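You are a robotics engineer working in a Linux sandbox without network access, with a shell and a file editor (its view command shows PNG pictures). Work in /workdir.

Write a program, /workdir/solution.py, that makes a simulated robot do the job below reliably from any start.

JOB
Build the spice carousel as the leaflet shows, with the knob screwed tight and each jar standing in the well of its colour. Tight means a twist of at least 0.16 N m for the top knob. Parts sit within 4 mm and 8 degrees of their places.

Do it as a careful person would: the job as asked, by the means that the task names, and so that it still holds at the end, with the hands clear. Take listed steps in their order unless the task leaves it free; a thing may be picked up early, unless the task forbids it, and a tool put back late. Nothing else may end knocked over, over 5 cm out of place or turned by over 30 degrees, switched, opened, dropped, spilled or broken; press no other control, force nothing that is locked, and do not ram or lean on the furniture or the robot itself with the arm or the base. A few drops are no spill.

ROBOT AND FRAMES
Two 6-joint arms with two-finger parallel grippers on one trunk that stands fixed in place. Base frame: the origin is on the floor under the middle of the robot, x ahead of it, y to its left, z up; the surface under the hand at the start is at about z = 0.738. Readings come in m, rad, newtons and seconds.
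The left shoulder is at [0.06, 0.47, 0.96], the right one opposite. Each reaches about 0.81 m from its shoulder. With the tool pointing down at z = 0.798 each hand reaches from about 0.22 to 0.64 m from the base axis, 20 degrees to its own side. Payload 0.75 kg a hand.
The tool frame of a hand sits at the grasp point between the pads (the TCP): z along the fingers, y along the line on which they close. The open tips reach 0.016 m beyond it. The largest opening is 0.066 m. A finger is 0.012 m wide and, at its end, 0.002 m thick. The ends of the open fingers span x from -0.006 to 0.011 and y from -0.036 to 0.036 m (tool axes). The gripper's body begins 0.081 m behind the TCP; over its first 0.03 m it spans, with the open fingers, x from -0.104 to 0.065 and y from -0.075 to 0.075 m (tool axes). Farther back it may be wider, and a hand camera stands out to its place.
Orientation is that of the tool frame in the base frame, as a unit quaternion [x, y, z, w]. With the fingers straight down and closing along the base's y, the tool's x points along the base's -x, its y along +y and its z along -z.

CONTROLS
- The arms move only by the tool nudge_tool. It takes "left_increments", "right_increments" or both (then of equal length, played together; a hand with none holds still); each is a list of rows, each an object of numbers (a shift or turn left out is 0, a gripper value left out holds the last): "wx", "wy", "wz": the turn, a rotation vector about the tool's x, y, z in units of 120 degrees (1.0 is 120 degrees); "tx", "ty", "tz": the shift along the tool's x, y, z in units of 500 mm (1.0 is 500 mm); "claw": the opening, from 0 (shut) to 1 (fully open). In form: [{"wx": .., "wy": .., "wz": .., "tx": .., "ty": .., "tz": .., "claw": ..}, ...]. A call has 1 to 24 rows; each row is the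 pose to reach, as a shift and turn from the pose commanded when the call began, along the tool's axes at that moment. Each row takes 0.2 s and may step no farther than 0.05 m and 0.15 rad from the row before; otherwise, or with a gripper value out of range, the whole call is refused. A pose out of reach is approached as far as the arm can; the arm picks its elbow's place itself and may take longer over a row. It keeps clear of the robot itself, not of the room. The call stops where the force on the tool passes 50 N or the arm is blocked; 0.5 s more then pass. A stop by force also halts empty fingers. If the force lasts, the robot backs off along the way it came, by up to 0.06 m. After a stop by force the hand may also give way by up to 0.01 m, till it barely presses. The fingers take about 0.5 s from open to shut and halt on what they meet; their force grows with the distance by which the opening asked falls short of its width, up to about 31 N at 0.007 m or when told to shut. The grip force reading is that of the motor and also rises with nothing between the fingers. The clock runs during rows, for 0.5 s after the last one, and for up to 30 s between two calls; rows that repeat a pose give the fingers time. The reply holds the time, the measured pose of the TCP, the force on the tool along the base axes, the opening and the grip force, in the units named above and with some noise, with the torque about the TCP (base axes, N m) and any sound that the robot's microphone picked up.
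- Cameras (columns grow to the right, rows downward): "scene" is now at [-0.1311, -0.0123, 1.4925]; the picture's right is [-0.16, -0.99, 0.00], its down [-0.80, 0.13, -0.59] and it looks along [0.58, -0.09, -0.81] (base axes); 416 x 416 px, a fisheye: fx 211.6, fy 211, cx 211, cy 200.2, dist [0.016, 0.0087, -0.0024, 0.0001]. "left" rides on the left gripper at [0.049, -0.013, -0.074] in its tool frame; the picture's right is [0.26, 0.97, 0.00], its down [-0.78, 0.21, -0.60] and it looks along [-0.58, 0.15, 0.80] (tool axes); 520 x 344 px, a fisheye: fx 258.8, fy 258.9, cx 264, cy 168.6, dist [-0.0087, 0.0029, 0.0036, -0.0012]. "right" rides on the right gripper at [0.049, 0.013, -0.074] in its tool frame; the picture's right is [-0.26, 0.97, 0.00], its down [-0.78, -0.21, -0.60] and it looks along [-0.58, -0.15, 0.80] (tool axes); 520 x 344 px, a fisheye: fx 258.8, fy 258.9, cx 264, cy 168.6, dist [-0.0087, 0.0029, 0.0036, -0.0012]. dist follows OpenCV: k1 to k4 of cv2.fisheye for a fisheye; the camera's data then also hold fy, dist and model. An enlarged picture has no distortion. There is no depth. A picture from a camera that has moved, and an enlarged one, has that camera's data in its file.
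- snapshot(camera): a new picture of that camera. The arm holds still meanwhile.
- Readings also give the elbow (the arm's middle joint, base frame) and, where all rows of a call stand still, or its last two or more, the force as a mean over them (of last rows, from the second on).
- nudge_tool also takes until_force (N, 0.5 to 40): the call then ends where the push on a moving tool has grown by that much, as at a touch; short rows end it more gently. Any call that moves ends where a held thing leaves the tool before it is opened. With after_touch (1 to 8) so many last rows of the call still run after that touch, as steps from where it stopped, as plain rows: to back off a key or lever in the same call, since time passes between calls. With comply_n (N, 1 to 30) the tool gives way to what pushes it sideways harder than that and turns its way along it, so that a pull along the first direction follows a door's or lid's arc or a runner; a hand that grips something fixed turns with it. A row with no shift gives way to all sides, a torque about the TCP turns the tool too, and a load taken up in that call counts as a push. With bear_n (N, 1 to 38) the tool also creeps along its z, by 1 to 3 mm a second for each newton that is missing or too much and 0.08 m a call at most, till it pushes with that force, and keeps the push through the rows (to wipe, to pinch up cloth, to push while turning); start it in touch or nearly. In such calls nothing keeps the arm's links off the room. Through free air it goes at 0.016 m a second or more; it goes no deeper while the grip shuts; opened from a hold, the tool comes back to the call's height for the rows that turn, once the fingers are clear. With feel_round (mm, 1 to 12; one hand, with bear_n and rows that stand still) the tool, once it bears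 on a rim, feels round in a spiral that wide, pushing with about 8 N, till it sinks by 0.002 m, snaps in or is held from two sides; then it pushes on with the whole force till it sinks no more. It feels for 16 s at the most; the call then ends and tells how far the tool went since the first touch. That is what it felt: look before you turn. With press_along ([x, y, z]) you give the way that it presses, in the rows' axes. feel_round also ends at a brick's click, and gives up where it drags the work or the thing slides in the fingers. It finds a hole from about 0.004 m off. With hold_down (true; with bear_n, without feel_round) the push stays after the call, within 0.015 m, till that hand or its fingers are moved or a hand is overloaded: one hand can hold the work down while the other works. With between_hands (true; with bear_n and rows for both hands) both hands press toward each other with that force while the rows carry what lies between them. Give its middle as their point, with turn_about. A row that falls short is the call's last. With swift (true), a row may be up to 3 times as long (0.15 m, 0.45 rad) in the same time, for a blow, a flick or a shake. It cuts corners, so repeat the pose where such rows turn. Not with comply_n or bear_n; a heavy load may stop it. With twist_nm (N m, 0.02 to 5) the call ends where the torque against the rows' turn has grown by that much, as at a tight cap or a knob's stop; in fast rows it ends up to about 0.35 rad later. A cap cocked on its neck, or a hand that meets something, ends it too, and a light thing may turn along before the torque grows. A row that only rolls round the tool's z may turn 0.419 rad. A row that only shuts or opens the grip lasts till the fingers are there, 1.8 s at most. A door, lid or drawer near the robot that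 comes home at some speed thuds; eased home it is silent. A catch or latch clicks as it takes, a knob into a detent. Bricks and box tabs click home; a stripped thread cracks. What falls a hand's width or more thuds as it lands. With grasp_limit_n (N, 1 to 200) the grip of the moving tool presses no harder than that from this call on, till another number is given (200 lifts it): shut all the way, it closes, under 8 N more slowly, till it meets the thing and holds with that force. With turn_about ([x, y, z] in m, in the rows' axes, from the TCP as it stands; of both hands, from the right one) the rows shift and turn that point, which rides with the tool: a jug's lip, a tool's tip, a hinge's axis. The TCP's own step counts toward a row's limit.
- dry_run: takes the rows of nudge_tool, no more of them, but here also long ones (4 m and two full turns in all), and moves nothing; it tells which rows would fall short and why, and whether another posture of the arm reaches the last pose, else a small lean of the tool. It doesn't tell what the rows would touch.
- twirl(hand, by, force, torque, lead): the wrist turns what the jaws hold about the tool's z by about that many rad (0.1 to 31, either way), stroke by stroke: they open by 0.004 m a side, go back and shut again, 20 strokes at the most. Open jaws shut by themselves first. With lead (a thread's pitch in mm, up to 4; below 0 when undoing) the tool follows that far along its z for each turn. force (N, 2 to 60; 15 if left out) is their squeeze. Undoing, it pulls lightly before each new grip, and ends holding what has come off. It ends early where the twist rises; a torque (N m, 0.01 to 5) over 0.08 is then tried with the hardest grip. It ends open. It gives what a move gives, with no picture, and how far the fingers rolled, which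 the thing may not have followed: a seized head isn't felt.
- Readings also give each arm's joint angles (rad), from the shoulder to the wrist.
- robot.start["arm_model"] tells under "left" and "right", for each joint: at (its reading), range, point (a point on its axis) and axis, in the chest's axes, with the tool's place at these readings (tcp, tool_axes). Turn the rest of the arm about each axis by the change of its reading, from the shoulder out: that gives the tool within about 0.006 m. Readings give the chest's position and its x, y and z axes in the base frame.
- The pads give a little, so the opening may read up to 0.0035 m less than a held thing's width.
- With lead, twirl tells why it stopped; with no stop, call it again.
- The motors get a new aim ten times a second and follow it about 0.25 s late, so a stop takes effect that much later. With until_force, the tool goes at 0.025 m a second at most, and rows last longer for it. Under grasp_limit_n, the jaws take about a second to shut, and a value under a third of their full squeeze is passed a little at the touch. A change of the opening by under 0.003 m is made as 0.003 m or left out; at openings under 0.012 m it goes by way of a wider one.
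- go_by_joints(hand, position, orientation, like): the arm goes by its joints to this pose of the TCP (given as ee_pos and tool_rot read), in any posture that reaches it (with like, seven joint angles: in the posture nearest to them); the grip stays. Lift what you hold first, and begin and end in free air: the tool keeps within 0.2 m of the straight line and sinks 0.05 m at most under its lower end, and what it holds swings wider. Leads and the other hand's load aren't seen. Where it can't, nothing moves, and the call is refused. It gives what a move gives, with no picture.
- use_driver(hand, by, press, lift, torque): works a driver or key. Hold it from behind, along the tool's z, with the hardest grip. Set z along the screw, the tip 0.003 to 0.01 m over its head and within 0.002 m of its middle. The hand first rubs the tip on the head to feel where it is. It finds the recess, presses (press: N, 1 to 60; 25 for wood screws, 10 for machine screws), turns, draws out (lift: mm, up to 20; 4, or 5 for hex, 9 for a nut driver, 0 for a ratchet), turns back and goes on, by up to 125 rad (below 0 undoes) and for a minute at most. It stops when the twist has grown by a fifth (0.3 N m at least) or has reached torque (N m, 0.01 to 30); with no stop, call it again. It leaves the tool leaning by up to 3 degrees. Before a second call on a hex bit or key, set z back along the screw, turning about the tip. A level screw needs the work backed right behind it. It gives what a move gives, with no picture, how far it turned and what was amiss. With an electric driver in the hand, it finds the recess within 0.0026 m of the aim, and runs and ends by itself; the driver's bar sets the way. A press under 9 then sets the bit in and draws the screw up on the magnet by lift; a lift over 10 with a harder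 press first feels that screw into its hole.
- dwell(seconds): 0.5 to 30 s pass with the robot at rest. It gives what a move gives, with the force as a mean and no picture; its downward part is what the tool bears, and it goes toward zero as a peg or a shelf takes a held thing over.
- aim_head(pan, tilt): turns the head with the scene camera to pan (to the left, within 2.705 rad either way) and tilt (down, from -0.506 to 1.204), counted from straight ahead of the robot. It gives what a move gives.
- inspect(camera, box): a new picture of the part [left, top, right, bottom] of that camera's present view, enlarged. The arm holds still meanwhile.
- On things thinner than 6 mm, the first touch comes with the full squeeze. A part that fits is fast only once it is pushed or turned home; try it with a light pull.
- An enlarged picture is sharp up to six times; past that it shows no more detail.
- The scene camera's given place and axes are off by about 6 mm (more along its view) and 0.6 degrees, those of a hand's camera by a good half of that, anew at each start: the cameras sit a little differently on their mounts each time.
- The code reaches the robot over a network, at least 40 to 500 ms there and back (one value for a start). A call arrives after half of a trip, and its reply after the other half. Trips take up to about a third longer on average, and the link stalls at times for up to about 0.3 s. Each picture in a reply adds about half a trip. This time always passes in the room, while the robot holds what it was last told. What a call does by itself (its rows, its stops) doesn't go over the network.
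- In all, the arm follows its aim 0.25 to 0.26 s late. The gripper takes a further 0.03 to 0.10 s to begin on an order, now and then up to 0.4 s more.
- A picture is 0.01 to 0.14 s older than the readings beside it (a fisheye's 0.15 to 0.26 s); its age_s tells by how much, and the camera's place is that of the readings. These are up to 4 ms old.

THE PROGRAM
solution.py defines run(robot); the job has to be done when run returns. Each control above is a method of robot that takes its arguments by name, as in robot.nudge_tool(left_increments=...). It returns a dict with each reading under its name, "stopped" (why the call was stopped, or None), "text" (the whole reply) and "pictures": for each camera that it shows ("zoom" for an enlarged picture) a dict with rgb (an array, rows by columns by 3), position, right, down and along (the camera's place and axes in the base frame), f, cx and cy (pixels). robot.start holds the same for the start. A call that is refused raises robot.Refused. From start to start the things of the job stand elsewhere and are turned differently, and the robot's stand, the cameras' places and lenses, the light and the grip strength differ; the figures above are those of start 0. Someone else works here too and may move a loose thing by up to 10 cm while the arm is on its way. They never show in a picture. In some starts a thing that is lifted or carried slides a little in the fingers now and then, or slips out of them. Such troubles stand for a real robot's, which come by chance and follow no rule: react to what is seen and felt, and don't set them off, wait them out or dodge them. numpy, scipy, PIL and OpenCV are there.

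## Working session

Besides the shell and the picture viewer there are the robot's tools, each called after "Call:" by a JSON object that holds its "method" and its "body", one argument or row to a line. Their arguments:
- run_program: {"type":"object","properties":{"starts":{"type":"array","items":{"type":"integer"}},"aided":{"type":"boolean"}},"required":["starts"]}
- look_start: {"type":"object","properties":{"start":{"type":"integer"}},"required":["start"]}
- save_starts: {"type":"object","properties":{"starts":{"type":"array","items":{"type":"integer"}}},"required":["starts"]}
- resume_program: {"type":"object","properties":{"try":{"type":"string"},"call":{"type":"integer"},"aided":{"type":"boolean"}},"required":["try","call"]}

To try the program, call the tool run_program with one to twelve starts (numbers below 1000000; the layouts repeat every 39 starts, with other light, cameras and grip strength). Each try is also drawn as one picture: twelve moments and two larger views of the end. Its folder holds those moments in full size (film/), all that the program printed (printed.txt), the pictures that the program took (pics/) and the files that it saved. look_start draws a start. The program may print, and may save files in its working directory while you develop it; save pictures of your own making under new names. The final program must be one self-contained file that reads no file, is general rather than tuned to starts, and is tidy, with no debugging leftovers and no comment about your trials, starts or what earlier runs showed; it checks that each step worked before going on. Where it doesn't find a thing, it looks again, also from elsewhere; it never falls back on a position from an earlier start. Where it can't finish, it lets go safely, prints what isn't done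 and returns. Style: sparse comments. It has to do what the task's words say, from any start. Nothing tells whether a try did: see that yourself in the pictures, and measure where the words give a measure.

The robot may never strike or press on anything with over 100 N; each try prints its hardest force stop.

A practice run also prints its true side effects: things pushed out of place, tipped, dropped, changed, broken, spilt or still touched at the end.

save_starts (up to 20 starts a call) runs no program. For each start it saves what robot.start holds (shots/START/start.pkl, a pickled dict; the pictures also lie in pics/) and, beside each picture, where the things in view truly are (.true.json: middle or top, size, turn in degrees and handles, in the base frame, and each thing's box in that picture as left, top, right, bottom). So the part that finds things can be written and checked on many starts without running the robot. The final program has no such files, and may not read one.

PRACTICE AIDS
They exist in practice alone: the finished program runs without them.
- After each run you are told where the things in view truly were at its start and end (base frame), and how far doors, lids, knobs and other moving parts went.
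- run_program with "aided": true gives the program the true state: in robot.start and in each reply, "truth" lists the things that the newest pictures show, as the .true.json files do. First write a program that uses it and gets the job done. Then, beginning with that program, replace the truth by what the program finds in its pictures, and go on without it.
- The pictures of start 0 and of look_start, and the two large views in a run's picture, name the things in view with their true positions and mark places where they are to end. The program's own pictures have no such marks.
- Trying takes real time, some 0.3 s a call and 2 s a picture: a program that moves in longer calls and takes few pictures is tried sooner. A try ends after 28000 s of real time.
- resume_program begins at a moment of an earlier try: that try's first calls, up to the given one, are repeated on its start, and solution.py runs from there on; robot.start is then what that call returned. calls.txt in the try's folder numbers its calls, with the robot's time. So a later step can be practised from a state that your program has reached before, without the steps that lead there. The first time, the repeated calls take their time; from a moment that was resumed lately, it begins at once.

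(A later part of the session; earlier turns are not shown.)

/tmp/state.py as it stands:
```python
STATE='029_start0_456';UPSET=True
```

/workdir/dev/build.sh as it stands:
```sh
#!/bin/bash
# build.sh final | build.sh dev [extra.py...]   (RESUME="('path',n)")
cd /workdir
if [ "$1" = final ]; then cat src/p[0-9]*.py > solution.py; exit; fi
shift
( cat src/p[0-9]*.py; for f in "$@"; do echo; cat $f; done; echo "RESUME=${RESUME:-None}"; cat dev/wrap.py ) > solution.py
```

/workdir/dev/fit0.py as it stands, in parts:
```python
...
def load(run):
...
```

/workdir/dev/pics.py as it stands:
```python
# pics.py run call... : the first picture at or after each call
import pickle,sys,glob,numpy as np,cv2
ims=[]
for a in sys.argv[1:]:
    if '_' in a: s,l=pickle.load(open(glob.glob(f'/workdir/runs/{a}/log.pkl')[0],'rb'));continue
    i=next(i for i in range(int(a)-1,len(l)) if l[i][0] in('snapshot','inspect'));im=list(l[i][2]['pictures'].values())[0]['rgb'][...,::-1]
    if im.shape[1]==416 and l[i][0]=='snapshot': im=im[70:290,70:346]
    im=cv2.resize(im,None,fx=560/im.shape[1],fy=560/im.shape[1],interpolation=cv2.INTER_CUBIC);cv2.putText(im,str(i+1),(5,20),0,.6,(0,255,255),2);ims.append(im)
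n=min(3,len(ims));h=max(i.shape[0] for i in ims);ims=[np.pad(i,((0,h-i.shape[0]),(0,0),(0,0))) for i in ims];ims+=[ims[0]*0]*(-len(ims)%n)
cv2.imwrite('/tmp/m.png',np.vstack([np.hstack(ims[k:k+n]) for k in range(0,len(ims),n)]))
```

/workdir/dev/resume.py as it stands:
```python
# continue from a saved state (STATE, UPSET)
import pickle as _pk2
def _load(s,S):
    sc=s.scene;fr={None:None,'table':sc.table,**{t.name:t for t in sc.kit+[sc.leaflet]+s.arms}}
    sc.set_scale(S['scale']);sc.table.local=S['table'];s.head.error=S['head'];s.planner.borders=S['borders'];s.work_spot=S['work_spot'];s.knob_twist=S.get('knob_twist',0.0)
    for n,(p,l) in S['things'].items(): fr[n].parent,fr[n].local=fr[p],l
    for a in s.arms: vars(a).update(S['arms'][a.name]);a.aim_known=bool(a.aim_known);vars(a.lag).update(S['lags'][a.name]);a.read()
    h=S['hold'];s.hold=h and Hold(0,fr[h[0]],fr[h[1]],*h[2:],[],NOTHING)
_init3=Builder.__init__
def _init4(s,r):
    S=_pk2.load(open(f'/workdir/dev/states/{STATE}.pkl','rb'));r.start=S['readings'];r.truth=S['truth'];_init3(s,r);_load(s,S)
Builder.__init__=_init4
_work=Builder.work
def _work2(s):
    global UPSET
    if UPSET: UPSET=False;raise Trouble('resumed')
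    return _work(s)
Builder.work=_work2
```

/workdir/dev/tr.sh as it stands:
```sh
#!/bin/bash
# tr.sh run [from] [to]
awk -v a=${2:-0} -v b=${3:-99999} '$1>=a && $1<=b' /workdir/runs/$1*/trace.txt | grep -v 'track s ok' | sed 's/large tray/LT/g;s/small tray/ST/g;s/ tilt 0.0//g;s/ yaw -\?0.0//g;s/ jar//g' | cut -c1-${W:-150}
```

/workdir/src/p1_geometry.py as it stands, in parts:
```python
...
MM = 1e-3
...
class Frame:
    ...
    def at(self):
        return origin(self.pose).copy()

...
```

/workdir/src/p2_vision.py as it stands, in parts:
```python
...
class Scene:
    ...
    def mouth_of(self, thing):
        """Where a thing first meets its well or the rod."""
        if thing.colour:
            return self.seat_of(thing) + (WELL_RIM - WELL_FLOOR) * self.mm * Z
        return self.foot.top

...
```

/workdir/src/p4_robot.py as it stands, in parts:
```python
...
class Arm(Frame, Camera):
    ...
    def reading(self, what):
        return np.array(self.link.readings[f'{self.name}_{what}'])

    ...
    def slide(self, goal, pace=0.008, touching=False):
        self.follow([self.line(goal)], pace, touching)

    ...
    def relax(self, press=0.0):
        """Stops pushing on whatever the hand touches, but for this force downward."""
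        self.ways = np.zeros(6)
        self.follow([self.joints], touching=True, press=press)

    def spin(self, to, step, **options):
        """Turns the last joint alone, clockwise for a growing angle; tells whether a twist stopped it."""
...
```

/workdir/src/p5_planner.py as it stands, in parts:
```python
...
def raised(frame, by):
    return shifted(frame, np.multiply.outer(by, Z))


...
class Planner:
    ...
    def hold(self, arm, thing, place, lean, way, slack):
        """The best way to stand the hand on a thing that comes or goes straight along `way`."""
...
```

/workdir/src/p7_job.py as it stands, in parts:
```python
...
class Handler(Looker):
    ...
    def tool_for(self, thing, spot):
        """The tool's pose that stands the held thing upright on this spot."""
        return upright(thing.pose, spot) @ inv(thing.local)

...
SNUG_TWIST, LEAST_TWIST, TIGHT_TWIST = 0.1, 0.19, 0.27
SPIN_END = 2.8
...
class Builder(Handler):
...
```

```bash
cd /workdir; for r in 31 34 35 0; do echo == $r; grep -h 'TROUBLE\|FOUND\|MISSING\|SOUND' runs/044_start$r/trace.txt | cut -c1-140; done; n=$(grep -n 'insert knob' runs/044_start31/trace.txt | head -1 | cut -d: -f2 | cut -d' ' -f1); W=190 dev/tr.sh 044_start31 $((n-8)) 719 | head -80
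```

```text
== 31
637   SOUND heard: thud
642   TROUBLE the knob is not seen on the carousel
662   TROUBLE the knob is not seen on the carousel
689   TROUBLE the fingers missed the knob
701   FOUND knob [0.56 0.45 0.74] |T [-0.2 -10.8 0.5] 180
701  TROUBLE the place of the knob is out of reach
710  TROUBLE the place of the knob is out of reach
719  TROUBLE the place of the knob is out of reach
== 34
148    TROUBLE the right arm stopped: stopped in row 7 (right hand): the held thing left the tool; the commanded pose is now the measured on
161   FOUND orange jar [0.4 -0.11 0.73] |T [-0.2 1.2 0.] 0
698   TROUBLE the knob is not where it was thought to be
711   FOUND knob [0.41 0.2 0.73] |T [-0.3 0.7 -0.3] 0
972   TROUBLE the right arm finds no free way
== 35
78  TROUBLE the foot is not where it was thought to be
603  TROUBLE the left arm stopped: stopped in row 5 (left hand): the held thing left the tool; the commanded pose is now the measured one
617   FOUND green jar [0.25 0.2 0.76] lying |T [0.5 1.8 0.1] 90
== 0
126   TROUBLE the right arm stopped: stopped in row 5 (right hand): the held thing left the tool; the commanded pose is now the measured one
139   FOUND white jar [0.33 -0.12 0.74] |T [2.1 -1. -2.3] 0
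629   TROUBLE the right arm stopped: stopped in row 5 (right hand): the held thing left the tool; the commanded pose is now the measured one
642   MISSING column
606   settle 1 [-0. 0.3 -0.2]
608   track l ok m 0.84 sh 1.0 ; knob [-0. 0.5 0.1] h 0.1 |T [1.8 -3.5 0.7] 0
609   settle 1 [-0.6 0. -1.2]
610   settle 1 [-1. -0.8 -0.]
611   shut 0.0316 33.2
614  track l ok m 0.71 sh 1.0 ; knob [0.6 -0. -0.3] tilt 0.2 h 24.8 |T [1.7 -4.1 -0.7] 0
614  track l ok m 0.80 sh 1.0 ; - [0.8 -0.7 -0.9] tilt 177.8 h 35.7 ; knob [0.8 -0.1 -0.9] tilt 2.1 h 24.2 |T [2.2 -4.4 -1.2] 0
614  track l ok m 0.85 sh 1.0 ; - [1.2 -1.1 6.] tilt 176.3 h 42.6 ; knob [0.7 -0. 6.1] tilt 3.7 h 24.2 |T [2.2 -4.5 -1.3] 0
614  insert knob left lean 0 at [0.337, 0.016, 0.939] cost 1.3
619   track l ok m 0.76 sh 1.0 ; knob [0.2 -0.1 -0.8] tilt 3.6 h 224.5 |T [1.7 -7. -2.] 0
619   track l ok m 0.75 sh 1.0 ; - [-0. 0. -0.8] tilt 177.9 h 236.8 ; knob [0.3 -0.3 -0.8] tilt 1.5 h 224.5 |T [1.6 -6.9 -2.] 0
619   track l ok m 0.74 sh 1.0 ; - [0.2 -0.3 5.8] tilt 179.2 h 243.4 ; knob [0.5 -0.4 5.9] tilt 2.8 h 224.1 |T [1.9 -7.2 -2.3] 0
619   track l ok m 0.76 sh 0.6 ; foot [1. 0.5 -0.8] h 1.0 |T [1. -5.5 1.2] 0 ; LT [1. 0.5 -0.8] h 29.5 |T [1. -5.5 1.1] 0 ; ST [1. 0.5 -0.8] yaw -0.1 h 122.7 |T [1. -5.5 1.5] 0
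623   settle 3 [-0.1 0.2 -1.2]
624   slide [-0.4 1.2 -3.1] F [8. -13. 3.] h 210.4 |T [1.5 -6.8 -2.1] 4
627   track l ok m 0.79 sh 1.0 ; knob [-0.1 -0.1 0.3] tilt 0.1 h 225.7 |T [1.3 -6.5 -1.8] 3
627   track l ok m 0.80 sh 1.0 ; - [-0. 0. 0.3] tilt 175.9 h 238.7 ; knob [-0.1 -0.2 0.3] tilt 0.5 h 225.7 |T [1.2 -6.5 -1.7] 3
627   track l ok m 0.76 sh 1.0 ; - [0.1 -0.3 7.1] tilt 177.5 h 245.6 ; knob [-0.1 -0.1 7.2] tilt 1.1 h 225.7 |T [1.3 -6.6 -1.8] 3
627   track l ok m 0.78 sh 0.6 ; foot [-0.5 0.1 -0.3] h 0.7 |T [0.5 -5.5 0.9] 0 ; LT [-0.5 0.1 -0.3] h 29.2 |T [0.5 -5.5 0.8] 0 ; ST [-0.5 0.1 -0.3] h 122.4 |T [0.5 -5.5 1.2] 0
632   settle 4 [-0.2 0.3 -1.5]
633   slide [-0.3 0.4 -1.6] F [9. -14.9 2.5] h 208.6 |T [0.8 -6.8 -1.9] 4
633  screw_down left knob
635   spin 0.12 False 2.80 F 2.0 M 0.01 ([337, 24, 958], -75.0, 4) ([337, 22, 845], 130.0, 0)
637   SOUND heard: thud
640   turn_on 0.06 0.02 43.0 131.0
642   track l LOST m 0.09 sh 1.0 ; knob [0. 0. 0.] h 206.9 |T [-226.4 -443.3 207.5] 180
642   TROUBLE the knob is not seen on the carousel
642 recover
644  slide [0.1 0. -1.] F [0.4 -1. -5.5]
644  survey
655   review foo 0.66/8.9 bea 0.00/0.0 lar 0.81/2.5 col 0.00/0.0 sma 0.68/2.5 kno 0.05/4.0 red 0.00/0.0 yel 0.00/0.0 gre 0.71/0.8 blu 0.79/1.0 whi 0.00/0.0 ora 0.92/2.9 pur 0.86/2.9 bla 0.90
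655 bring knob
655  grip knob left lean 0 at [0.338, 0.017, 0.947] cost 1.5
662   track l LOST m 0.28 sh 1.0 ; knob [0. 0. 0.] h 206.9 |T [-225.4 -444.4 207.5] 180
662   TROUBLE the knob is not seen on the carousel
662 recover
664  slide [-1.2 -1.3 -12.5] F [0. 1. -1.3]
664  survey
674   review foo 0.66/8.9 bea 0.00/0.0 lar 0.81/2.5 col 0.00/0.0 sma 0.68/2.5 kno 0.05/4.0 red 0.00/0.0 yel 0.00/0.0 gre 0.72/0.8 blu 0.79/1.0 whi 0.00/0.0 ora 0.93/2.9 pur 0.86/2.9 bla 0.92
674 bring knob
674  grip knob left lean 0 at [0.338, 0.017, 0.947] cost 2.3
681   track l ok m 0.72 sh 1.0 ; knob [10.1 -5.2 -0.5] h 206.4 |T [-215.3 -449.6 206.9] 180
682   settle 1 [0.8 -0.1 -1.4]
684   track l ok m 0.57 sh 1.0 ; knob [0.5 2.7 -6.7] h 199.7 |T [-214.8 -446.8 200.2] 180
686   settle 2 [-0.3 -0.4 -2.]
687   settle 1 [-0.4 -0.6 0.6]
688   shut 0.007 32.6
689   TROUBLE the fingers missed the knob
689 recover
691  slide [-1.2 0.4 0.7] F [0.7 -0.4 1.8]
691  survey
701   review foo 0.70/5.3 bea 0.00/0.0 lar 0.83/2.5 col 0.00/0.0 sma 0.66/2.6 red 0.00/0.0 yel 0.00/0.0 gre 0.72/0.8 blu 0.74/1.0 whi 0.00/0.0 ora 0.93/2.9 pur 0.86/2.9 bla 0.89/3.2 pin 0.83
701   FOUND knob [0.56 0.45 0.74] |T [-0.2 -10.8 0.5] 180
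701 bring knob
701  TROUBLE the place of the knob is out of reach
701 recover
701  survey
710   review foo 0.70/5.3 bea 0.00/0.0 lar 0.83/2.5 col 0.00/0.0 sma 0.66/2.6 kno 0.95/2.3 red 0.00/0.0 yel 0.00/0.0 gre 0.70/0.8 blu 0.74/1.0 whi 0.00/0.0 ora 0.92/2.9 pur 0.85/2.9 bla 0.91
710 bring knob
710  TROUBLE the place of the knob is out of reach
710 recover
710  survey
719   review foo 0.70/5.3 bea 0.00/0.0 lar 0.83/2.5 col 0.00/0.0 sma 0.66/2.6 kno 0.95/2.3 red 0.00/0.0 yel 0.00/0.0 gre 0.71/0.8 blu 0.76/1.0 whi 0.00/0.0 ora 0.93/2.9 pur 0.85/2.9 bla 0.91
719 bring knob
719  TROUBLE the place of the knob is out of reach
```

```bash
cd /workdir; cat > dev/knob1.py <<'EOF'
import pickle,sys,glob,re,numpy as np
for f in sorted(sum((glob.glob(f'/workdir/runs/{p}/trace.txt') for p in sys.argv[1:]),[])):
    L=[l for l in open(f)];i=[k for k,l in enumerate(L) if 'screw_down' in l]
    if not i: continue
    n=int(L[i[0]].split()[0]);arm=L[i[0]].split()[2];log=pickle.load(open(f.replace('trace.txt','log.pkl'),'rb'))[1]
    def tr(k):
        for e in log[:k][::-1]:
            T={t['name']:t for t in e[2].get('truth',[])} if not isinstance(e[2],str) else {}
            if 'top knob' in T: return T
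    def st(k):
        T=tr(k);kn=T['top knob'];ft=T.get('carousel foot')
        return '%.1f/%d/t%d'%((kn['foot_top_z'][0]-ft['foot_top_z'][1])*1e3 if ft else 0,kn['yaw'],kn['tilt'])+(' xy%s'%((np.array(kn['centre'])-ft['centre'])[:2]*1e3).round(1) if ft and k<=n+2 else '')
    sp=[int(l.split()[0]) for l in L[i[0]:] if ' spin ' in l][:3];to=[int(l.split()[0]) for l in L[i[0]:] if 'turn_on 0.06' in l][:1]
    print(f.split('/')[-2].replace('_start','.'),arm[0],'j6 %.1f'%(log[n-1][2][arm+'_joint angles'][6]*(1 if arm=='right' else -1)),st(n),'|',*[st(k) for k in sorted(sp+to)],sep='  ')
EOF
python3 dev/knob1.py '043*' '044*' '040*' 2>&1 | cut -c1-200
```

```text
040.13  r  j6 0.1  -4.0/41/t0 xy[0. 0.]  |  -5.0/-114/t0 xy[0. 0.]  -5.0/-114/t0  -6.0/-72/t0  -7.0/-29/t0
040.17  l  j6 -0.1  -4.0/178/t0 xy[0. 0.]  |  -5.0/15/t0 xy[0. 0.]  -5.0/14/t0  -6.0/57/t0  -7.0/100/t0
040.20  r  j6 0.1  -4.0/-110/t0 xy[0. 0.]  |  -4.0/95/t0 xy[0. 0.]  -4.0/95/t0  -5.0/137/t0  -6.0/180/t0
040.6  l  j6 -0.1  -3.0/44/t3 xy[ 0. -1.]  |  -5.0/-121/t1  -3.0/-122/t0  -5.0/-79/t0  -6.0/-36/t0
040.8  r  j6 0.1  -4.0/-64/t0 xy[0. 0.]  |  -5.0/139/t0 xy[0. 0.]  -5.0/139/t0  -6.0/-178/t0  -7.0/-135/t0
043.21  l  j6 0.1  -2.0/143/t0 xy[1. 1.]  |  -6.0/-11/t0 xy[0. 0.]  -6.0/-9/t0  -7.0/33/t0  -8.0/75/t0
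043.22  r  j6 -0.1  0.0/126/t0 xy[ 0. -2.]  |  -4.0/-38/t5 xy[0. 1.]  -3.0/-38/t0  -4.0/5/t0  -5.0/47/t0
043.23  r  j6 -0.0  0.0/54/t0 xy[ 0. -1.]  |  -6.0/-107/t0 xy[0. 0.]  -6.0/-107/t0  -8.0/-65/t0  -9.0/-21/t0
043.24  r  j6 0.1  -2.0/-147/t0 xy[0. 1.]  |  -6.0/58/t0 xy[0. 0.]  -6.0/58/t0  -7.0/103/t0  -9.0/145/t0
043.25  r  j6 0.1  -1.0/-160/t0 xy[ 0. -2.]  |  -5.0/44/t0 xy[-1. -1.]  -4.0/44/t0  -5.0/87/t0  -6.0/131/t0
043.26  r  j6 -0.0  -5.0/113/t0 xy[0. 0.]  |  -5.0/-48/t0 xy[0. 0.]  -5.0/-48/t0  -7.0/-5/t0  -8.0/38/t0
043.27  r  j6 0.1  -2.0/-12/t1 xy[-1.  0.]  |  -6.0/-167/t0 xy[0. 0.]  -6.0/-167/t0  -7.0/-126/t0  -8.0/-77/t0
043.28  r  j6 0.0  -1.0/-63/t0 xy[-1.  0.]  |  -6.0/138/t0 xy[0. 0.]  -6.0/138/t0  -7.0/-180/t0  -8.0/-138/t0
044.0  r  j6 0.1  -5.0/174/t0 xy[0. 0.]  |  -5.0/17/t0 xy[ 0. -1.]  -5.0/17/t0  0.0/59/t0  0.0/103/t0
044.1  l  j6 -0.0  -4.0/-145/t0 xy[0. 0.]  |  -6.0/53/t0 xy[0. 0.]  -6.0/53/t0  -7.0/96/t0  -8.0/138/t0
044.29  r  j6 0.1  -5.0/92/t0 xy[0. 0.]  |  -6.0/-63/t0 xy[0. 0.]  -6.0/-63/t0  -7.0/-19/t0  -8.0/23/t0
044.30  r  j6 0.1  -2.0/-73/t1 xy[ 0. -1.]  |  -6.0/131/t0 xy[0. 0.]  -6.0/132/t0  -7.0/175/t0  -8.0/-143/t0
044.31  l  j6 0.1  -1.0/81/t4 xy[0. 1.]  |  -3.0/-75/t4 xy[0. 2.]  -210.0/43/t180
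044.32  r  j6 0.1  -2.0/142/t0 xy[-1.  0.]  |  -5.0/-15/t0 xy[0. 0.]  -5.0/-15/t0  -6.0/27/t0  -7.0/71/t0
044.33  r  j6 -0.0  -3.0/-133/t0 xy[-1.  0.]  |  -5.0/67/t0 xy[0. 0.]  -5.0/68/t0  -6.0/111/t0  -8.0/153/t0
044.34  l  j6 0.0  -3.0/61/t0 xy[0. 0.]  |  -4.0/-97/t0 xy[0. 0.]  -4.0/-97/t0  -5.0/-54/t0  -6.0/-10/t0
044.35  r  j6 0.0  -4.0/-157/t0 xy[1. 0.]  |  -7.0/46/t0 xy[0. 0.]  -7.0/46/t0  -8.0/88/t0  -9.0/132/t0
044.36  r  j6 -0.0  -2.0/145/t0 xy[1. 1.]  |  -5.0/-16/t0 xy[0. 0.]  -5.0/-14/t0  -6.0/28/t0  -8.0/70/t1
044.37  r  j6 -0.0  -1.0/144/t1 xy[1. 1.]  |  -4.0/-17/t0 xy[0. 0.]  -4.0/-17/t0  -5.0/25/t0  -6.0/69/t0
044.38  r  j6 -0.1  -1.0/-19/t0 xy[-1.  0.]  |  -3.0/176/t0 xy[0. 0.]  -3.0/174/t0  -5.0/-143/t0  -7.0/-100/t0
```

```bash
cd /workdir; python3 dev/pics.py 044_start31 619 627 642 2>&1 | tail -2
```

```text
(no output)
```

View /tmp/m.png

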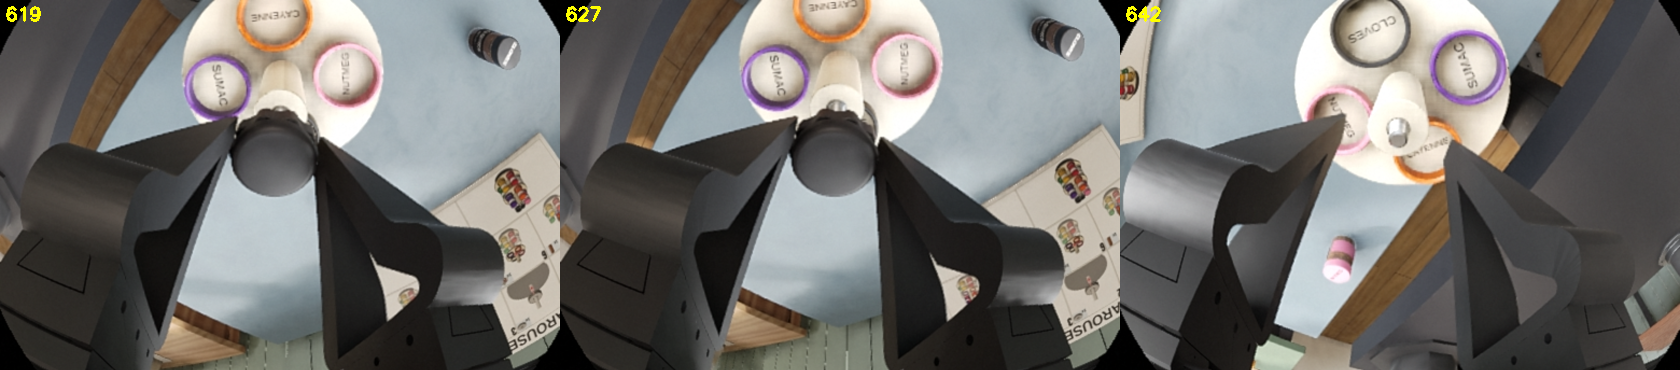

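```bash
cd /workdir; python3 - <<'EOF'
import pickle,numpy as np
log=pickle.load(open('runs/044_start31/log.pkl','rb'))[1]
for k in range(622,641):
    n,a,r=log[k];T={t['name']:t for t in r.get('truth',[])}
    kn=T.get('top knob');print(k+1,n,len(a.get('left_increments',[])),{x:y for x,y in a.items() if 'incr' not in x},r.get('left_ee_pos'),r.get('left_wrist_force'),r.get('left_width'),kn and (kn['centre'],kn['yaw'],kn['tilt']),T.get('carousel foot',{}).get('centre'))
EOF
```

```text
623 nudge_tool 1 {} [0.3412, 0.0257, 0.9779] [8.3, -12.9, 2.0] 0.0316 ([0.337, 0.023, 0.968], 81.0, 3) [0.337, 0.022, 0.845]
624 nudge_tool 4 {} [0.3415, 0.0247, 0.9717] [8.0, -13.0, 3.0] 0.0316 ([0.337, 0.022, 0.962], 81.0, 4) [0.337, 0.022, 0.845]
625 nudge_tool 5 {} [0.3414, 0.026, 0.9869] [-7.4, 12.9, -5.7] 0.0316 ([0.337, 0.023, 0.977], 80.0, 3) [0.337, 0.022, 0.845]
626 dwell 0 {'seconds': 0.8} [0.3414, 0.026, 0.9869] [-7.4, 11.7, -4.4] 0.0316 ([0.337, 0.023, 0.977], 80.0, 3) [0.337, 0.022, 0.845]
627 snapshot 0 {'camera': 'left'} None None None ([0.337, 0.023, 0.977], 80.0, 3) [0.337, 0.022, 0.845]
628 nudge_tool 2 {} [0.3406, 0.0256, 0.9809] [7.5, -12.7, 2.5] 0.0316 ([0.336, 0.023, 0.971], 80.0, 4) [0.337, 0.022, 0.845]
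629 nudge_tool 2 {} [0.3419, 0.0254, 0.9749] [-0.1, 0.9, 2.4] 0.0316 ([0.338, 0.023, 0.965], 80.0, 3) [0.337, 0.022, 0.845]
630 nudge_tool 1 {} [0.3397, 0.0263, 0.9729] [-3.1, 4.2, 1.0] 0.0316 ([0.335, 0.024, 0.963], 80.0, 3) [0.337, 0.022, 0.845]
631 nudge_tool 2 {} [0.3402, 0.0258, 0.9773] [6.0, -12.1, -0.5] 0.0316 ([0.336, 0.023, 0.968], 80.0, 4) [0.337, 0.022, 0.845]
632 nudge_tool 1 {} [0.3409, 0.0259, 0.9776] [7.2, -12.2, 1.8] 0.0316 ([0.337, 0.023, 0.968], 81.0, 4) [0.337, 0.022, 0.845]
633 nudge_tool 4 {} [0.3409, 0.0258, 0.9697] [9.0, -14.9, 2.5] 0.0316 ([0.337, 0.023, 0.96], 81.0, 4) [0.337, 0.022, 0.845]
634 nudge_tool 1 {} [0.3406, 0.0265, 0.9682] [3.4, -5.1, 6.4] 0.0316 ([0.336, 0.023, 0.958], 81.0, 4) [0.337, 0.022, 0.845]
635 nudge_tool 23 {'twist_nm': 0.1} [0.3417, 0.0266, 0.9683] [-0.7, 1.0, 2.0] 0.0316 ([0.337, 0.024, 0.958], -75.0, 4) [0.337, 0.022, 0.845]
636 nudge_tool 1 {} [0.3416, 0.0265, 0.9682] [1.5, -1.5, 0.1] 0.0316 ([0.337, 0.024, 0.959], -75.0, 4) [0.337, 0.022, 0.845]
637 nudge_tool 3 {} [0.3414, 0.0266, 0.9682] [-3.2, 5.1, -4.6] 0.0406 ([0.577, 0.388, 0.754], -9.0, 10) [0.337, 0.022, 0.845]
638 nudge_tool 14 {} [0.3417, 0.0269, 0.9682] [1.4, -1.8, -1.3] 0.0406 ([0.563, 0.461, 0.749], 43.0, 180) [0.337, 0.022, 0.845]
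639 nudge_tool 5 {} [0.3422, 0.0261, 0.968] [7.2, -11.5, 2.9] 0.0406 ([0.563, 0.461, 0.749], 43.0, 180) [0.337, 0.022, 0.845]
640 dwell 0 {'seconds': 0.8} [0.3424, 0.0258, 0.9681] [7.1, -12.3, 2.6] 0.0406 ([0.563, 0.461, 0.749], 43.0, 180) [0.337, 0.022, 0.845]
641 dwell 0 {'seconds': 0.8} [0.3424, 0.0258, 0.9681] [5.6, -12.2, 3.0] 0.0406 ([0.563, 0.461, 0.749], 43.0, 180) [0.337, 0.022, 0.845]
```

```bash
cd /workdir; cat dev/snap.py dev/rb.sh dev/wrap.py; ls dev
```

```text
# snap.py run call [call...] : saves the program's state after that call
import sys
exec(open('/workdir/dev/replay.py').read())
def state_of(B,G):
    sc=B.scene;nm=lambda f: None if f is None else 'table' if f is sc.table else f.name
    h=B.hold
    return dict(things={t.name:(nm(t.parent),t.local.copy()) for t in sc.kit+[sc.leaflet]},scale=sc.foot.scale,table=sc.table.local.copy(),
        arms={a.name:{k:np.copy(getattr(a,k)) for k in('error','aim','ways','aim_known')} for a in B.arms},lags={a.name:{k:np.copy(v) for k,v in vars(a.lag).items()} for a in B.arms},head=B.head.error.copy(),
        borders=B.planner.borders,work_spot=B.work_spot,knob_twist=getattr(B,'knob_twist',0.0),hold=h and (h.thing.name,h.arm.name,h.lean,h.tool,h.place),
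        readings={**B.link.readings,'pictures':G['REC'].start['pictures']},truth=dict(G['REC'].truth))
def snap(run,calls,hook=None):
    import os
    src=open(f'/workdir/runs/{run}/solution.py').read();G={'__name__':'sol'};os.chdir('/tmp');exec(compile(src,'sol','exec'),G)
    old=pickle.load(open(f'/workdir/runs/{run}/log.pkl','rb'))
    class R:
        start=old[0]
        class Refused(Exception): pass
        def __getattr__(s,n):
            def f(**k):
                i=len(G['REC'].log)
                if i in calls: pickle.dump(state_of(G['B'],G),open(f'/workdir/dev/states/{run}_{i}.pkl','wb'));print('saved',i)
                if i>=max(calls): raise _Stop()
                assert old[1][i][0]==n
                if isinstance(old[1][i][2],str): raise s.Refused(old[1][i][2])
                return old[1][i][2]
            return f
    G['REC']=G['_Rec'](R());G['HOOK']=hook
    try: G['_run'](G['REC'])
    except _Stop: pass
    except RuntimeError:
        i=len(G['REC'].log);pickle.dump(state_of(G['B'],G),open(f'/workdir/dev/states/{run}_{i}.pkl','wb'));print('saved at end',i)
    os.chdir('/workdir');return G
if __name__=='__main__' and len(sys.argv)>2: snap(sys.argv[1],[int(a) for a in sys.argv[2:]])
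#!/bin/bash
# rb.sh state upset [extra...]
cd /workdir; echo "STATE='$1';UPSET=$2" > /tmp/state.py; shift; shift; dev/build.sh dev dev/trace.py /tmp/state.py dev/resume.py "$@"


# ---- dev wrapper
import pickle as _pk, time as _time, traceback as _tb, os as _os
np.set_printoptions(precision=2,suppress=True,linewidth=200)
class _Rec:
    def __init__(s,robot,old=None,upto=0):
        s.r=robot;s.Refused=robot.Refused;s.old=old[1][:upto] if old else [];s.start=old[0] if old else robot.start;s.log=[];s.truth={}
    def __getattr__(s,n):
        def f(**k):
            if len(s.log)<len(s.old):
                e=s.old[len(s.log)];assert e[0]==n,(len(s.log),e[0],n);r=e[2]
            else:
                try: r=getattr(s.r,n)(**k)
                except s.Refused as x: r=str(x)
            s.log.append((n,k,r))
            if isinstance(r,str): raise s.Refused(r)
            s.truth.update({t['name']:t for t in r.get('truth',[])})
            return r
        return f
_run=run
def run(robot):
    global REC
    REC=_Rec(robot,*( (_pk.load(open(RESUME[0],'rb')),RESUME[1]) if RESUME else ()))
    try: _run(REC)
    except Exception as x: print([(f.name,f.lineno) for f in _tb.extract_tb(x.__traceback__) if f.name!='g'][2:],repr(x)[:300])
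    finally:
        _pk.dump((REC.start,REC.log),open('log.pkl','wb'));print('calls',len(REC.log),'cpu',round(_time.process_time()))
a.txt
b.txt
build.sh
cal1.pkl
cases
cases.py
close.pkl
col.pkl
e1.py
ed.py
fit0.py
haul.py
ins.py
kin0.py
knob1.py
lay.py
lay1.png
lay2.png
lib0.py
live.py
load.py
m.png
m2.png
mkcases.py
mont.py
moves.py
pics.py
rb.sh
replay.py
resume.py
shape.py
slid.py
slips.py
snap.py
states
stop1.py
stopn.py
sum.py
t1.py
t10.py
t11.py
t12.py
t13.py
t14.py
t15.py
t16.py
t2.py
t3.py
t4.py
t5.py
t6.py
t7.py
t8.py
t9.py
tfind.py
tgauge.py
tlose.py
tr.sh
trace.py
tw.py
tx.py
wd.py
wrap.py
x1.py
x2.py
x3.py
x4.py
x5.py
x_lay.py
```

```bash
cd /workdir; cat src/p3_finder.py
```

```text
# ---------------------------------------------------------------- finding things

WORK_AREA = np.array([[0.17, -0.68], [0.84, 0.68]])
PAINT = {'red': (155, 54, 53), 'yellow': (182, 147, 58), 'green': (57, 105, 66), 'blue': (60, 92, 144),
         'white': (190, 183, 178), 'orange': (185, 104, 55), 'purple': (100, 67, 120), 'black': (60, 57, 56),
         'pink': (177, 118, 137), 'column': (160, 118, 72), 'knob': (35, 35, 35)}
CIRCLE = level(np.arange(24) * 15 * DEG)
HELD_MATCH, CLEAR_MATCH, SURE_MATCH, FAIR_MATCH, FAINT_MATCH = 0.82, 0.75, 0.66, 0.5, 0.35
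FIND_MATCH = {'foot': 0.62, 'large tray': 0.56, 'small tray': 0.56, 'jar': 0.75, 'column': 0.8, 'knob': 0.7, 'bearing': 0.66}


def tint(rgb):
    rgb = np.asarray(rgb) + 8.0
    grey = rgb.mean(-1, keepdims=True)
    return np.concatenate([(rgb - grey) / rgb.max(-1, keepdims=True), 0.25 * np.log(grey)], -1)


class Finder:
    """Finds things without knowing where they were. Ghosts are finds that a closer look did not bear out."""

    def __init__(self, scene):
        self.scene, self.ghosts = scene, []

    def disbelieve(self, thing):
        if thing.radius < 0.03:
            self.ghosts.append(thing.middle)
            thing.lose()

    def free_field(self, view):
        """The picture's edges without those of the things already known."""
        taken = np.zeros(view.size[::-1], np.uint8)
        for thing in set(self.scene.things) - {self.scene.leaflet}:
            for piece in thing.pieces():
                pixels = view.project(apply(thing.pose, piece))
                if view.inside(pixels).any():
                    cv2.fillConvexPoly(taken, cv2.convexHull(np.clip(pixels, -2e3, 2e3).astype(np.int32)), 1)
        free = 1 - cv2.dilate(taken, np.ones((3, 3)))
        return np.dstack([view.edge_field(1.0) * free[..., None], free])

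    def within_area(self, spots, margin=0.0):
        leaflet = self.scene.leaflet
        inside = (abs(spots[:, :2] - spots[:, :2].clip(*WORK_AREA)) <= margin).all(1)
        return inside & (leaflet.distance(spots) > -margin) if leaflet.known else inside

    def sightings(self, view, thing, stance, count):
        """The best places in one picture for the thing in this stance, as (score, pose)."""
        table = self.scene.table
        middle = apply(stance, thing.height / 2 * Z[None])[0]
        z, block, pad = table.at[2] + middle[2], int(max(view.focal[0] / 16, 24)), 260
        field = np.pad(self.free_field(view), ((pad, pad), (pad, pad), (0, 0)))
        patches = np.lib.stride_tricks.sliding_window_view(field, (block, block), (0, 1))
        scores = np.zeros(view.size[::-1] + block, np.float32)
        for left, top in itertools.product(*(range(0, size, block) for size in view.size)):
            centre = np.array([left, top]) + block / 2
            spot = view.on_plane(centre, z)
            if not self.within_area(spot[None], 0.04)[0]:
                continue
            thing.attach(table, shifted(stance, spot - middle))
            outline, thing.parent = self.scene.outline(view, thing, alone=True), None
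            every = 1 + len(outline.points) // 150
            corners = np.round(outline.pixels[::every] - block / 2).astype(int) + pad
            corners = np.clip(corners, 0, np.array(patches.shape[1::-1]) - 1)
            hit = patches[corners[:, 1], corners[:, 0]]
            total = np.einsum('nkab,nk->ab', hit[:, :2], doubled(outline.normals[::every]).astype(np.float32))
            scores[top:top + block, left:left + block] = total / (0.65 * hit[:, 2].sum(0) + 0.35 * len(hit) + 1e-6)
        peaks = np.argwhere((scores == cv2.dilate(scores, np.ones((13, 13)))) & (scores > 0.1))
        peaks = peaks[np.argsort(-scores[tuple(peaks.T)])]
        spots = view.on_plane(peaks[:, ::-1], z)
        free = self.within_area(spots)
        for other in self.scene.things:
            free &= (other.distance(spots) > 0.01) | (other.radius < thing.radius / 2)
        return [(scores[tuple(peaks[k])], shifted(stance, spots[k] - middle)) for k in np.flatnonzero(free)[:count]]

    def off_colour(self, views, thing, *colours):
        """How far from each colour the visible points of a tray's well, or round another thing's grip, are."""
        if thing.kind in WELLS:
            marks = (WELLS[thing.kind][colours[0]] + 23.5 * CIRCLE + WELL_RIM * Z) * self.scene.mm
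        else:
            marks = thing.grip_width / 2 * CIRCLE + thing.tubes[0, 4:].mean() * Z
        marks = apply(thing.pose, marks)
        seen = [sample(view.image, view.project(marks))[self.scene.visible(view, marks, thing)] for view in views]
        return np.array([norm(tint(np.vstack(seen)) - tint(PAINT[colour]), axis=1) for colour in colours])

    def stain(self, views, thing, models):
        """By how much a thing fails to show the colour of any of these, as a shadow or another part would."""
        colours = {model.colour or model.kind for model in models} & set(PAINT)
        offs = self.off_colour(views, thing, *colours) if colours else np.zeros(0)
        return max(np.median(offs, 1).min() - 0.22, 0) if offs.size else 0.0

    def turn_tray(self, views, tray):
        """Finds a tray's turn by the colours of its wells and of the jars in them."""
        views = sorted(views, key=lambda view: -self.scene.outline(view, tray).share)[:1]
        marks = [(tray, colour) for colour in WELLS[tray.kind]]
        marks += [(jar, jar.colour) for jar in self.scene.riding(tray) if jar.colour]

        def misfit(local):
            tray.local = local
            return np.concatenate([[0.5]] + [self.off_colour(views, *mark)[0] for mark in marks]).clip(0, 0.5).mean()

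        tray.local = min(tray.local @ about(Z, np.arange(0, 360, 6) * DEG), key=misfit)
        self.scene.search(views, tray, spread(yaw=9))

    def probe_for(self, thing):
        """A stand-in for a thing and all it bears, with only those edges that no turn changes."""
        probe, shapes = Thing(thing.kind), []
        probe.scale, probe.edges = thing.scale, []
        for part in self.scene.kit:
            if thing in part.lineage():
                x, y, z = origin(inv(thing.pose) @ part.pose) / thing.scale
                shapes.append(part.shape + [x, y, 0, 0, z, z])
                probe.edges += [edges if norm(tube[:2]) < 0.01 else '' for tube, edges in zip(shapes[-1], part.edges)]
        probe.shape = np.vstack(shapes)
        return probe

    def try_place(self, views, thing, place):
        """Fits the thing near this place and tells how well it matches there."""
        scene, probe = self.scene, self.probe_for(thing)
        thing.parent = None
        probe.attach(scene.table, place)
        scene.fit(views, [probe], scene.freedom(probe, 4), (4, 3, 2))
        thing.attach(scene.table, probe.pose)
        group = scene.riding(thing)
        for tray in scene.trays_on(thing)[::-1]:
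            self.turn_tray(views, tray)
            scene.search(views, thing, scene.freedom(thing, 3)[thing])
            scene.fit(views, group, scene.freedom(thing, 4))
        if any(other.radius > thing.radius / 2 for other in self.clashes(thing)):
            return 0.0
        share = max((outline.share for _, _, outline in scene.outlines(views, group)), default=0)
        haunts = sum(norm(thing.middle - ghost) < 0.02 for ghost in self.ghosts)
        return scene.match(views, group)[0] * min(1, 0.3 + 1.5 * share) - 0.08 * haunts

    def clashes(self, thing):
        def pierces(one, other):
            return other.distance(np.vstack([apply(one.pose, one.skin()), one.middle])).min() < -3 * MM

        return [other for other in self.scene.others(thing) if pierces(thing, other) or pierces(other, thing)]

    def find_like(self, views, things, stances, least):
        """Places as many of these like things as show clearly, and returns them."""
        probe = self.probe_for(things[0])
        seen = [found for view in views for stance in stances for found in self.sightings(view, probe, stance, 9)]

        def stain_at(place):
            probe.attach(self.scene.table, place)
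            return self.stain(views, probe, things)

        seen = sorted(seen, key=lambda found: -found[0])[:200]
        places, spare = [], 3 + len(stances) // 3 + len(self.ghosts)
        for _, place in sorted(seen, key=lambda found: stain_at(found[1]) - found[0]):
            if len(places) < len(things) + spare and all(norm(origin(place - other)) > 0.012 for other in places):
                places.append(place)
        found = []
        for thing in things:
            tried = [(self.try_place(views, thing, place) - stain_at(thing.pose), k, thing.pose)
                     for k, place in enumerate(places[:1 + spare])]
            match, best, place = max(tried, default=(0, 0, None))
            if match < least:
                thing.parent, thing.local = None, np.eye(4)
                break
            thing.attach(self.scene.table, place)
            for other in self.clashes(thing):
                other.parent = None
            found.append(thing)
            del places[best]
        return found

    def find_foot(self, views):
        """Finds the foot and sizes the kit by it."""
        scene, foot, seen = self.scene, self.scene.foot, []
        for scale, view in itertools.product((0.93, 0.975, 1.02, 1.07), views):
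            scene.set_scale(scale)
            seen += [(score, scale, place) for score, place in self.sightings(view, foot, np.eye(4), 1)]
        for _, scale, place in sorted(seen, key=lambda found: -found[0])[:5]:
            scene.set_scale(scale)
            foot.attach(scene.table, place)
            scene.fit(views, [foot], {foot: spread(10)}, (6, 4, 3, 2), scale_doubt=0.05)
            if scene.match(views, [foot])[0] > SURE_MATCH:
                return True
        foot.parent = None
        return False

    def find_leaflet(self, views):
        scene, leaflet, tried = self.scene, self.scene.leaflet, []
        for _, place in self.sightings(views[0], leaflet, np.eye(4), 8):
            leaflet.attach(scene.table, place)
            scene.search(views[:1], leaflet, spread(15, yaw=5))
            scene.fit(views, [leaflet], {leaflet: spread(10, yaw=3)}, (8, 5, 3, 2))
            tried.append((scene.match(views, [leaflet])[0], len(tried), leaflet.local))
        match, _, leaflet.local = max(tried, default=(0, 0, None))
        if match < 0.55:
            leaflet.parent = None

    def find(self, views):
        """Looks for all missing things: the large ones first, lastly small ones that show less well or fell over."""
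        scene = self.scene
        searches = [(kind, [np.eye(4)], least) for kind, least in FIND_MATCH.items()]
        for kind in ('jar', 'column', 'knob', 'bearing'):
            fallen = laid(TUBES[kind][0][2] * scene.mm * Z, bearing_of(CIRCLE)) if kind in ('jar', 'column') else []
            searches.append((kind, [np.eye(4), *fallen], FIND_MATCH[kind] - 0.13))
        for kind, stances, least in searches:
            missing = [thing for thing in scene.kit if thing.kind == kind and not thing.parent]
            found = missing and self.find_like(views, missing, stances, least)
            if found and kind == 'jar':
                self.sort_jars(views, found, missing)

    def find_at_place(self, views, thing, least):
        """Looks for a missing thing on the rod, or in or on its well."""
        scene, support = self.scene, self.scene.support_of(thing)

        def match_at(place):
            thing.attach(support, place)
            match, share = scene.match(views, [thing])
            return match * (share > 0.3) - self.stain(views, thing, [thing])

        seat, mouth = scene.seat_of(thing), scene.mouth_of(thing)
        if match_at(max(pose(np.linspace(seat, mouth, 2 + int(norm(mouth - seat) / (2 * MM)))), key=match_at)) < least:
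            doubt = spread(6, 5, 12) if thing.colour else spread(1, 2, 6)
            scene.search(views, thing, doubt)
            scene.fit(views, [thing], {thing: doubt / 3})
        if match_at(thing.pose) < least:
            thing.parent = None

    def sort_jars(self, views, found, missing):
        costs = [[np.median(np.r_[self.off_colour(views, jar, other.colour)[0], 0.5]) for other in missing] for jar in found]
        places = [jar.pose for jar in found]
        for jar in found:
            jar.parent = None
        for row, column in zip(*linear_sum_assignment(costs)):
            missing[column].attach(self.scene.table, places[row])
```

```bash
cd /workdir; cat dev/resume.py; time python3 dev/snap.py 044_start31 614 635 719; sed -n 1,3p runs/044_start31/calls.txt | cut -c1-150; grep -n "def yield_per_newton" -A12 src/p1_geometry.py; grep -n "def lying" -B1 -A4 src/p1_geometry.py;  grep -n "^def laid\|^def upright" -A7 src/p1_geometry.py
```

```text
# continue from a saved state (STATE, UPSET)
import pickle as _pk2
def _load(s,S):
    sc=s.scene;fr={None:None,'table':sc.table,**{t.name:t for t in sc.kit+[sc.leaflet]+s.arms}}
    sc.set_scale(S['scale']);sc.table.local=S['table'];s.head.error=S['head'];s.planner.borders=S['borders'];s.work_spot=S['work_spot'];s.knob_twist=S.get('knob_twist',0.0)
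    for n,(p,l) in S['things'].items(): fr[n].parent,fr[n].local=fr[p],l
    for a in s.arms: vars(a).update(S['arms'][a.name]);a.aim_known=bool(a.aim_known);vars(a.lag).update(S['lags'][a.name]);a.read()
    h=S['hold'];s.hold=h and Hold(0,fr[h[0]],fr[h[1]],*h[2:],[],NOTHING)
_init3=Builder.__init__
def _init4(s,r):
    S=_pk2.load(open(f'/workdir/dev/states/{STATE}.pkl','rb'));r.start=S['readings'];r.truth=S['truth'];_init3(s,r);_load(s,S)
Builder.__init__=_init4
_work=Builder.work
def _work2(s):
    global UPSET
    if UPSET: UPSET=False;raise Trouble('resumed')
    return _work(s)
Builder.work=_work2
saved 614
saved 635
Looking again, since the knob is not seen on the carousel.
Looking again, since the knob is not seen on the carousel.
Looking again, since the fingers missed the knob.
Looking again, since the place of the knob is out of reach.
Looking again, since the place of the knob is out of reach.
Looking again, since the place of the knob is out of reach.
saved at end 719
1 1.3 s aim_head
2 4.2 s nudge_tool
3 8.9 s nudge_tool
373:def yield_per_newton(side, joints):
374-    """How far each joint gives way to a push on the fingers from below."""
375-    tools = forward(side, joints[..., None, :] + 1e-6 * np.eye(7, 6))[2]
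376-    heights = (origin(tools) + 0.01 * axis_of(tools))[..., 2]
377-    return (heights[..., :6] - heights[..., 6:]) / 1e-6 / JOINT_STIFFNESS
378-
379-
170-    @property
171:    def lying(self):
172-        return tilt_of(self.pose) > 1
173-
174-    @property
175-    def tubes(self):
79:def upright(frame, at):
80-    """The frame set on the point `at` with its z turned straight up the shortest way."""
81-    out = pose(turn=unit(np.cross(axis_of(frame), Z)) * tilt_of(frame)) @ frame
82-    out[:3, 3] = at
83-    return out
84-
85-
86:def laid(at, heading):
87-    """A frame on the point `at` whose z lies level along this heading."""
88-    return pose(at) @ about(Z, heading) @ about(Y, np.pi / 2)
89-
90-
91-def spread(xy=0.0, z=0.0, tilt=0.0, yaw=0.0):
92-    """Standard deviations of a pose, from mm and degrees."""
93-    return np.array([xy * MM, xy * MM, z * MM, tilt * DEG, tilt * DEG, yaw * DEG])
real	1m22.859s
user	1m22.595s
sys	0m0.608s
```

```bash
cd /workdir; cat > /tmp/x.py <<'EOF'
def _st(tag,arm):
    T=REC.truth;k,f=T['top knob'],T['carousel foot']
    print(tag,'hand z %.1f'%(arm.at[2]*1e3),'depth %.0f'%((k['foot_top_z'][0]-f['foot_top_z'][1])*1e3),((np.array(k['centre'])-f['centre'])[:2]*1e3).round(),'tilt',k['tilt'],'yaw',k['yaw'],'foot',f['centre'],f['tilt'],'Fz',arm.reading('wrist_force')[2])
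def _exp(s):
    arm=s.hold.arm;_st('start',arm)
    for rep in range(3):
        for f in (-2,-4,-6):
            z=arm.at[2];arm.relax(f);_st(f'pull {f}',arm)
            if arm.at[2]>z+3*MM: break
        arm.slide(raised(arm.pose,6*MM),0.003,touching=True);_st('up6',arm)
        arm.slide(s.tool_for(s.hold.thing,s.scene.mouth_of(s.hold.thing)-4*MM*Z),0.003,touching=True);_st('down',arm)
        arm.relax(6.0);_st('press',arm)
        arm.spin(-SPIN_END,0.2);_st('back',arm)
        arm.relax(6.0);_st('press',arm)
        arm.spin(SPIN_END,0.12,twist_nm=SNUG_TWIST);_st('fwd',arm)
    raise RuntimeError('done')
Builder.build=_exp
EOF
dev/rb.sh 044_start31_635 False /tmp/x.py
```

```text
(no output)
```

Call:
{"method": "resume_program", "body": {
  "try": "044_start31",
  "call": 635,
  "aided": true
}}

```text
start 31: the program ran to its end; ended at 1154 s after 24 calls; force stops 0; side effects: carousel knob is still touched; picture: runs/045_start31/film.png
truly, at the start (base frame, m): carousel foot middle [0.434, 0.031, 0.845], turned 128.0 degrees; thrust bearing middle [0.392, 0.162, 0.744], turned -9.0 degrees; wooden column middle [0.589, 0.223, 0.77], turned -107.0 degrees; paprika jar middle [0.53, 0.532, 0.773], turned -160.0 degrees; turmeric jar middle [0.383, -0.139, 0.773], turned -29.0 degrees; oregano jar middle [0.319, 0.417, 0.773], turned 15.0 degrees; cumin jar middle [0.32, -0.338, 0.773], turned -37.0 degrees; ginger jar middle [0.3, 0.077, 0.773], turned -121.0 degrees; large carousel tray middle [0.492, 0.379, 0.756], turned -87.0 degrees; cayenne jar middle [0.364, -0.22, 0.773], turned -74.0 degrees; sumac jar middle [0.576, -0.043, 0.773], turned -164.0 degrees; cloves jar middle [0.487, 0.232, 0.773], turned -66.0 degrees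; nutmeg jar middle [0.299, 0.307, 0.773], turned -103.0 degrees; small carousel tray middle [0.53, -0.226, 0.777], turned -159.0 degrees; top knob middle [0.325, 0.241, 0.749], turned 100.0 degrees
truly, at the end (base frame, m): carousel foot middle [0.343, 0.032, 0.845], turned -1.0 degrees; thrust bearing middle [0.344, 0.032, 0.764], turned 168.0 degrees; wooden column middle [0.343, 0.032, 0.832], turned 77.0 degrees; paprika jar middle [0.307, -0.007, 0.806], turned -73.0 degrees; turmeric jar middle [0.369, -0.014, 0.806], turned 139.0 degrees; oregano jar middle [0.395, 0.044, 0.806], turned -159.0 degrees; ginger jar middle [0.294, 0.055, 0.806], turned 175.0 degrees; large carousel tray middle [0.343, 0.032, 0.785], turned -42.0 degrees; cayenne jar middle [0.364, -0.22, 0.773], turned -74.0 degrees; sumac jar middle [0.576, -0.043, 0.773], turned -164.0 degrees; cloves jar middle [0.487, 0.232, 0.773], turned -66.0 degrees; nutmeg jar middle [0.299, 0.307, 0.773], turned -103.0 degrees; small carousel tray middle [0.343, 0.033, 0.899], turned 96.0 degrees; top knob middle [0.343, 0.032, 0.955], turned -103.0 degrees
start hand z 970.0 depth -3 [0. 2.] tilt 4 yaw -75.0 foot [0.337, 0.022, 0.845] 0 Fz 2.0
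pull -2 hand z 970.7 depth -2 [0. 2.] tilt 4 yaw -75.0 foot [0.337, 0.022, 0.845] 0 Fz -4.9
pull -4 hand z 971.7 depth -1 [1. 2.] tilt 4 yaw -75.0 foot [0.337, 0.022, 0.845] 0 Fz -4.9
pull -6 hand z 976.3 depth 4 [1. 0.] tilt 5 yaw -75.0 foot [0.337, 0.022, 0.845] 0 Fz -0.7
up6 hand z 980.3 depth 8 [1. 1.] tilt 5 yaw -75.0 foot [0.337, 0.022, 0.845] 0 Fz -5.1
down hand z 970.4 depth -2 [1. 1.] tilt 3 yaw -75.0 foot [0.337, 0.022, 0.845] 0 Fz -4.8
press hand z 970.0 depth -3 [1. 1.] tilt 3 yaw -75.0 foot [0.337, 0.022, 0.845] 0 Fz 5.9
back hand z 967.2 depth -4 [0. 0.] tilt 0 yaw -167.0 foot [0.33, 0.027, 0.845] 0 Fz 9.1
press hand z 967.2 depth -4 [0. 0.] tilt 0 yaw -167.0 foot [0.33, 0.027, 0.845] 0 Fz 10.4
fwd hand z 967.3 depth -4 [0. 0.] tilt 0 yaw 156.0 foot [0.33, 0.027, 0.845] 0 Fz -7.3
pull -2 hand z 967.0 depth -4 [0. 0.] tilt 0 yaw 157.0 foot [0.33, 0.027, 0.845] 0 Fz -1.3
pull -4 hand z 967.1 depth -4 [0. 0.] tilt 0 yaw 157.0 foot [0.33, 0.027, 0.845] 0 Fz -16.7
pull -6 hand z 967.1 depth -4 [0. 0.] tilt 0 yaw 158.0 foot [0.33, 0.027, 0.845] 0 Fz -15.0
up6 hand z 967.5 depth -5 [ 0. -1.] tilt 0 yaw 158.0 foot [0.33, 0.027, 0.845] 0 Fz -21.0
down hand z 967.7 depth -4 [0. 0.] tilt 0 yaw 160.0 foot [0.334, 0.026, 0.845] 0 Fz -8.4
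press hand z 967.7 depth -4 [0. 0.] tilt 0 yaw 161.0 foot [0.334, 0.026, 0.845] 0 Fz 2.8
back hand z 969.8 depth -5 [-1.  1.] tilt 2 yaw -152.0 foot [0.333, 0.027, 0.846] 1 Fz 0.2
press hand z 969.9 depth -4 [0. 0.] tilt 3 yaw -152.0 foot [0.334, 0.027, 0.845] 0 Fz -3.1
fwd hand z 969.8 depth -11 [-3. -3.] tilt 3 yaw -110.0 foot [0.337, 0.032, 0.848] 2 Fz -8.2
pull -2 hand z 969.2 depth -9 [-3. -2.] tilt 2 yaw -110.0 foot [0.339, 0.032, 0.847] 2 Fz -4.9
pull -4 hand z 968.8 depth -8 [-1. -2.] tilt 1 yaw -109.0 foot [0.341, 0.031, 0.846] 1 Fz -3.2
pull -6 hand z 968.8 depth -7 [-2. -2.] tilt 1 yaw -109.0 foot [0.342, 0.031, 0.846] 1 Fz -14.7
[('_exp', 2088), ('slide', 1082), ('_follow2', 2014), ('follow', 1066), ('send', 1048), ('act', 1032)] Trouble('the left arm stopped: stopped in row 3 (left hand): the held thing left the tool; the commanded pose is now the measured one')
calls 24 cpu 1
```

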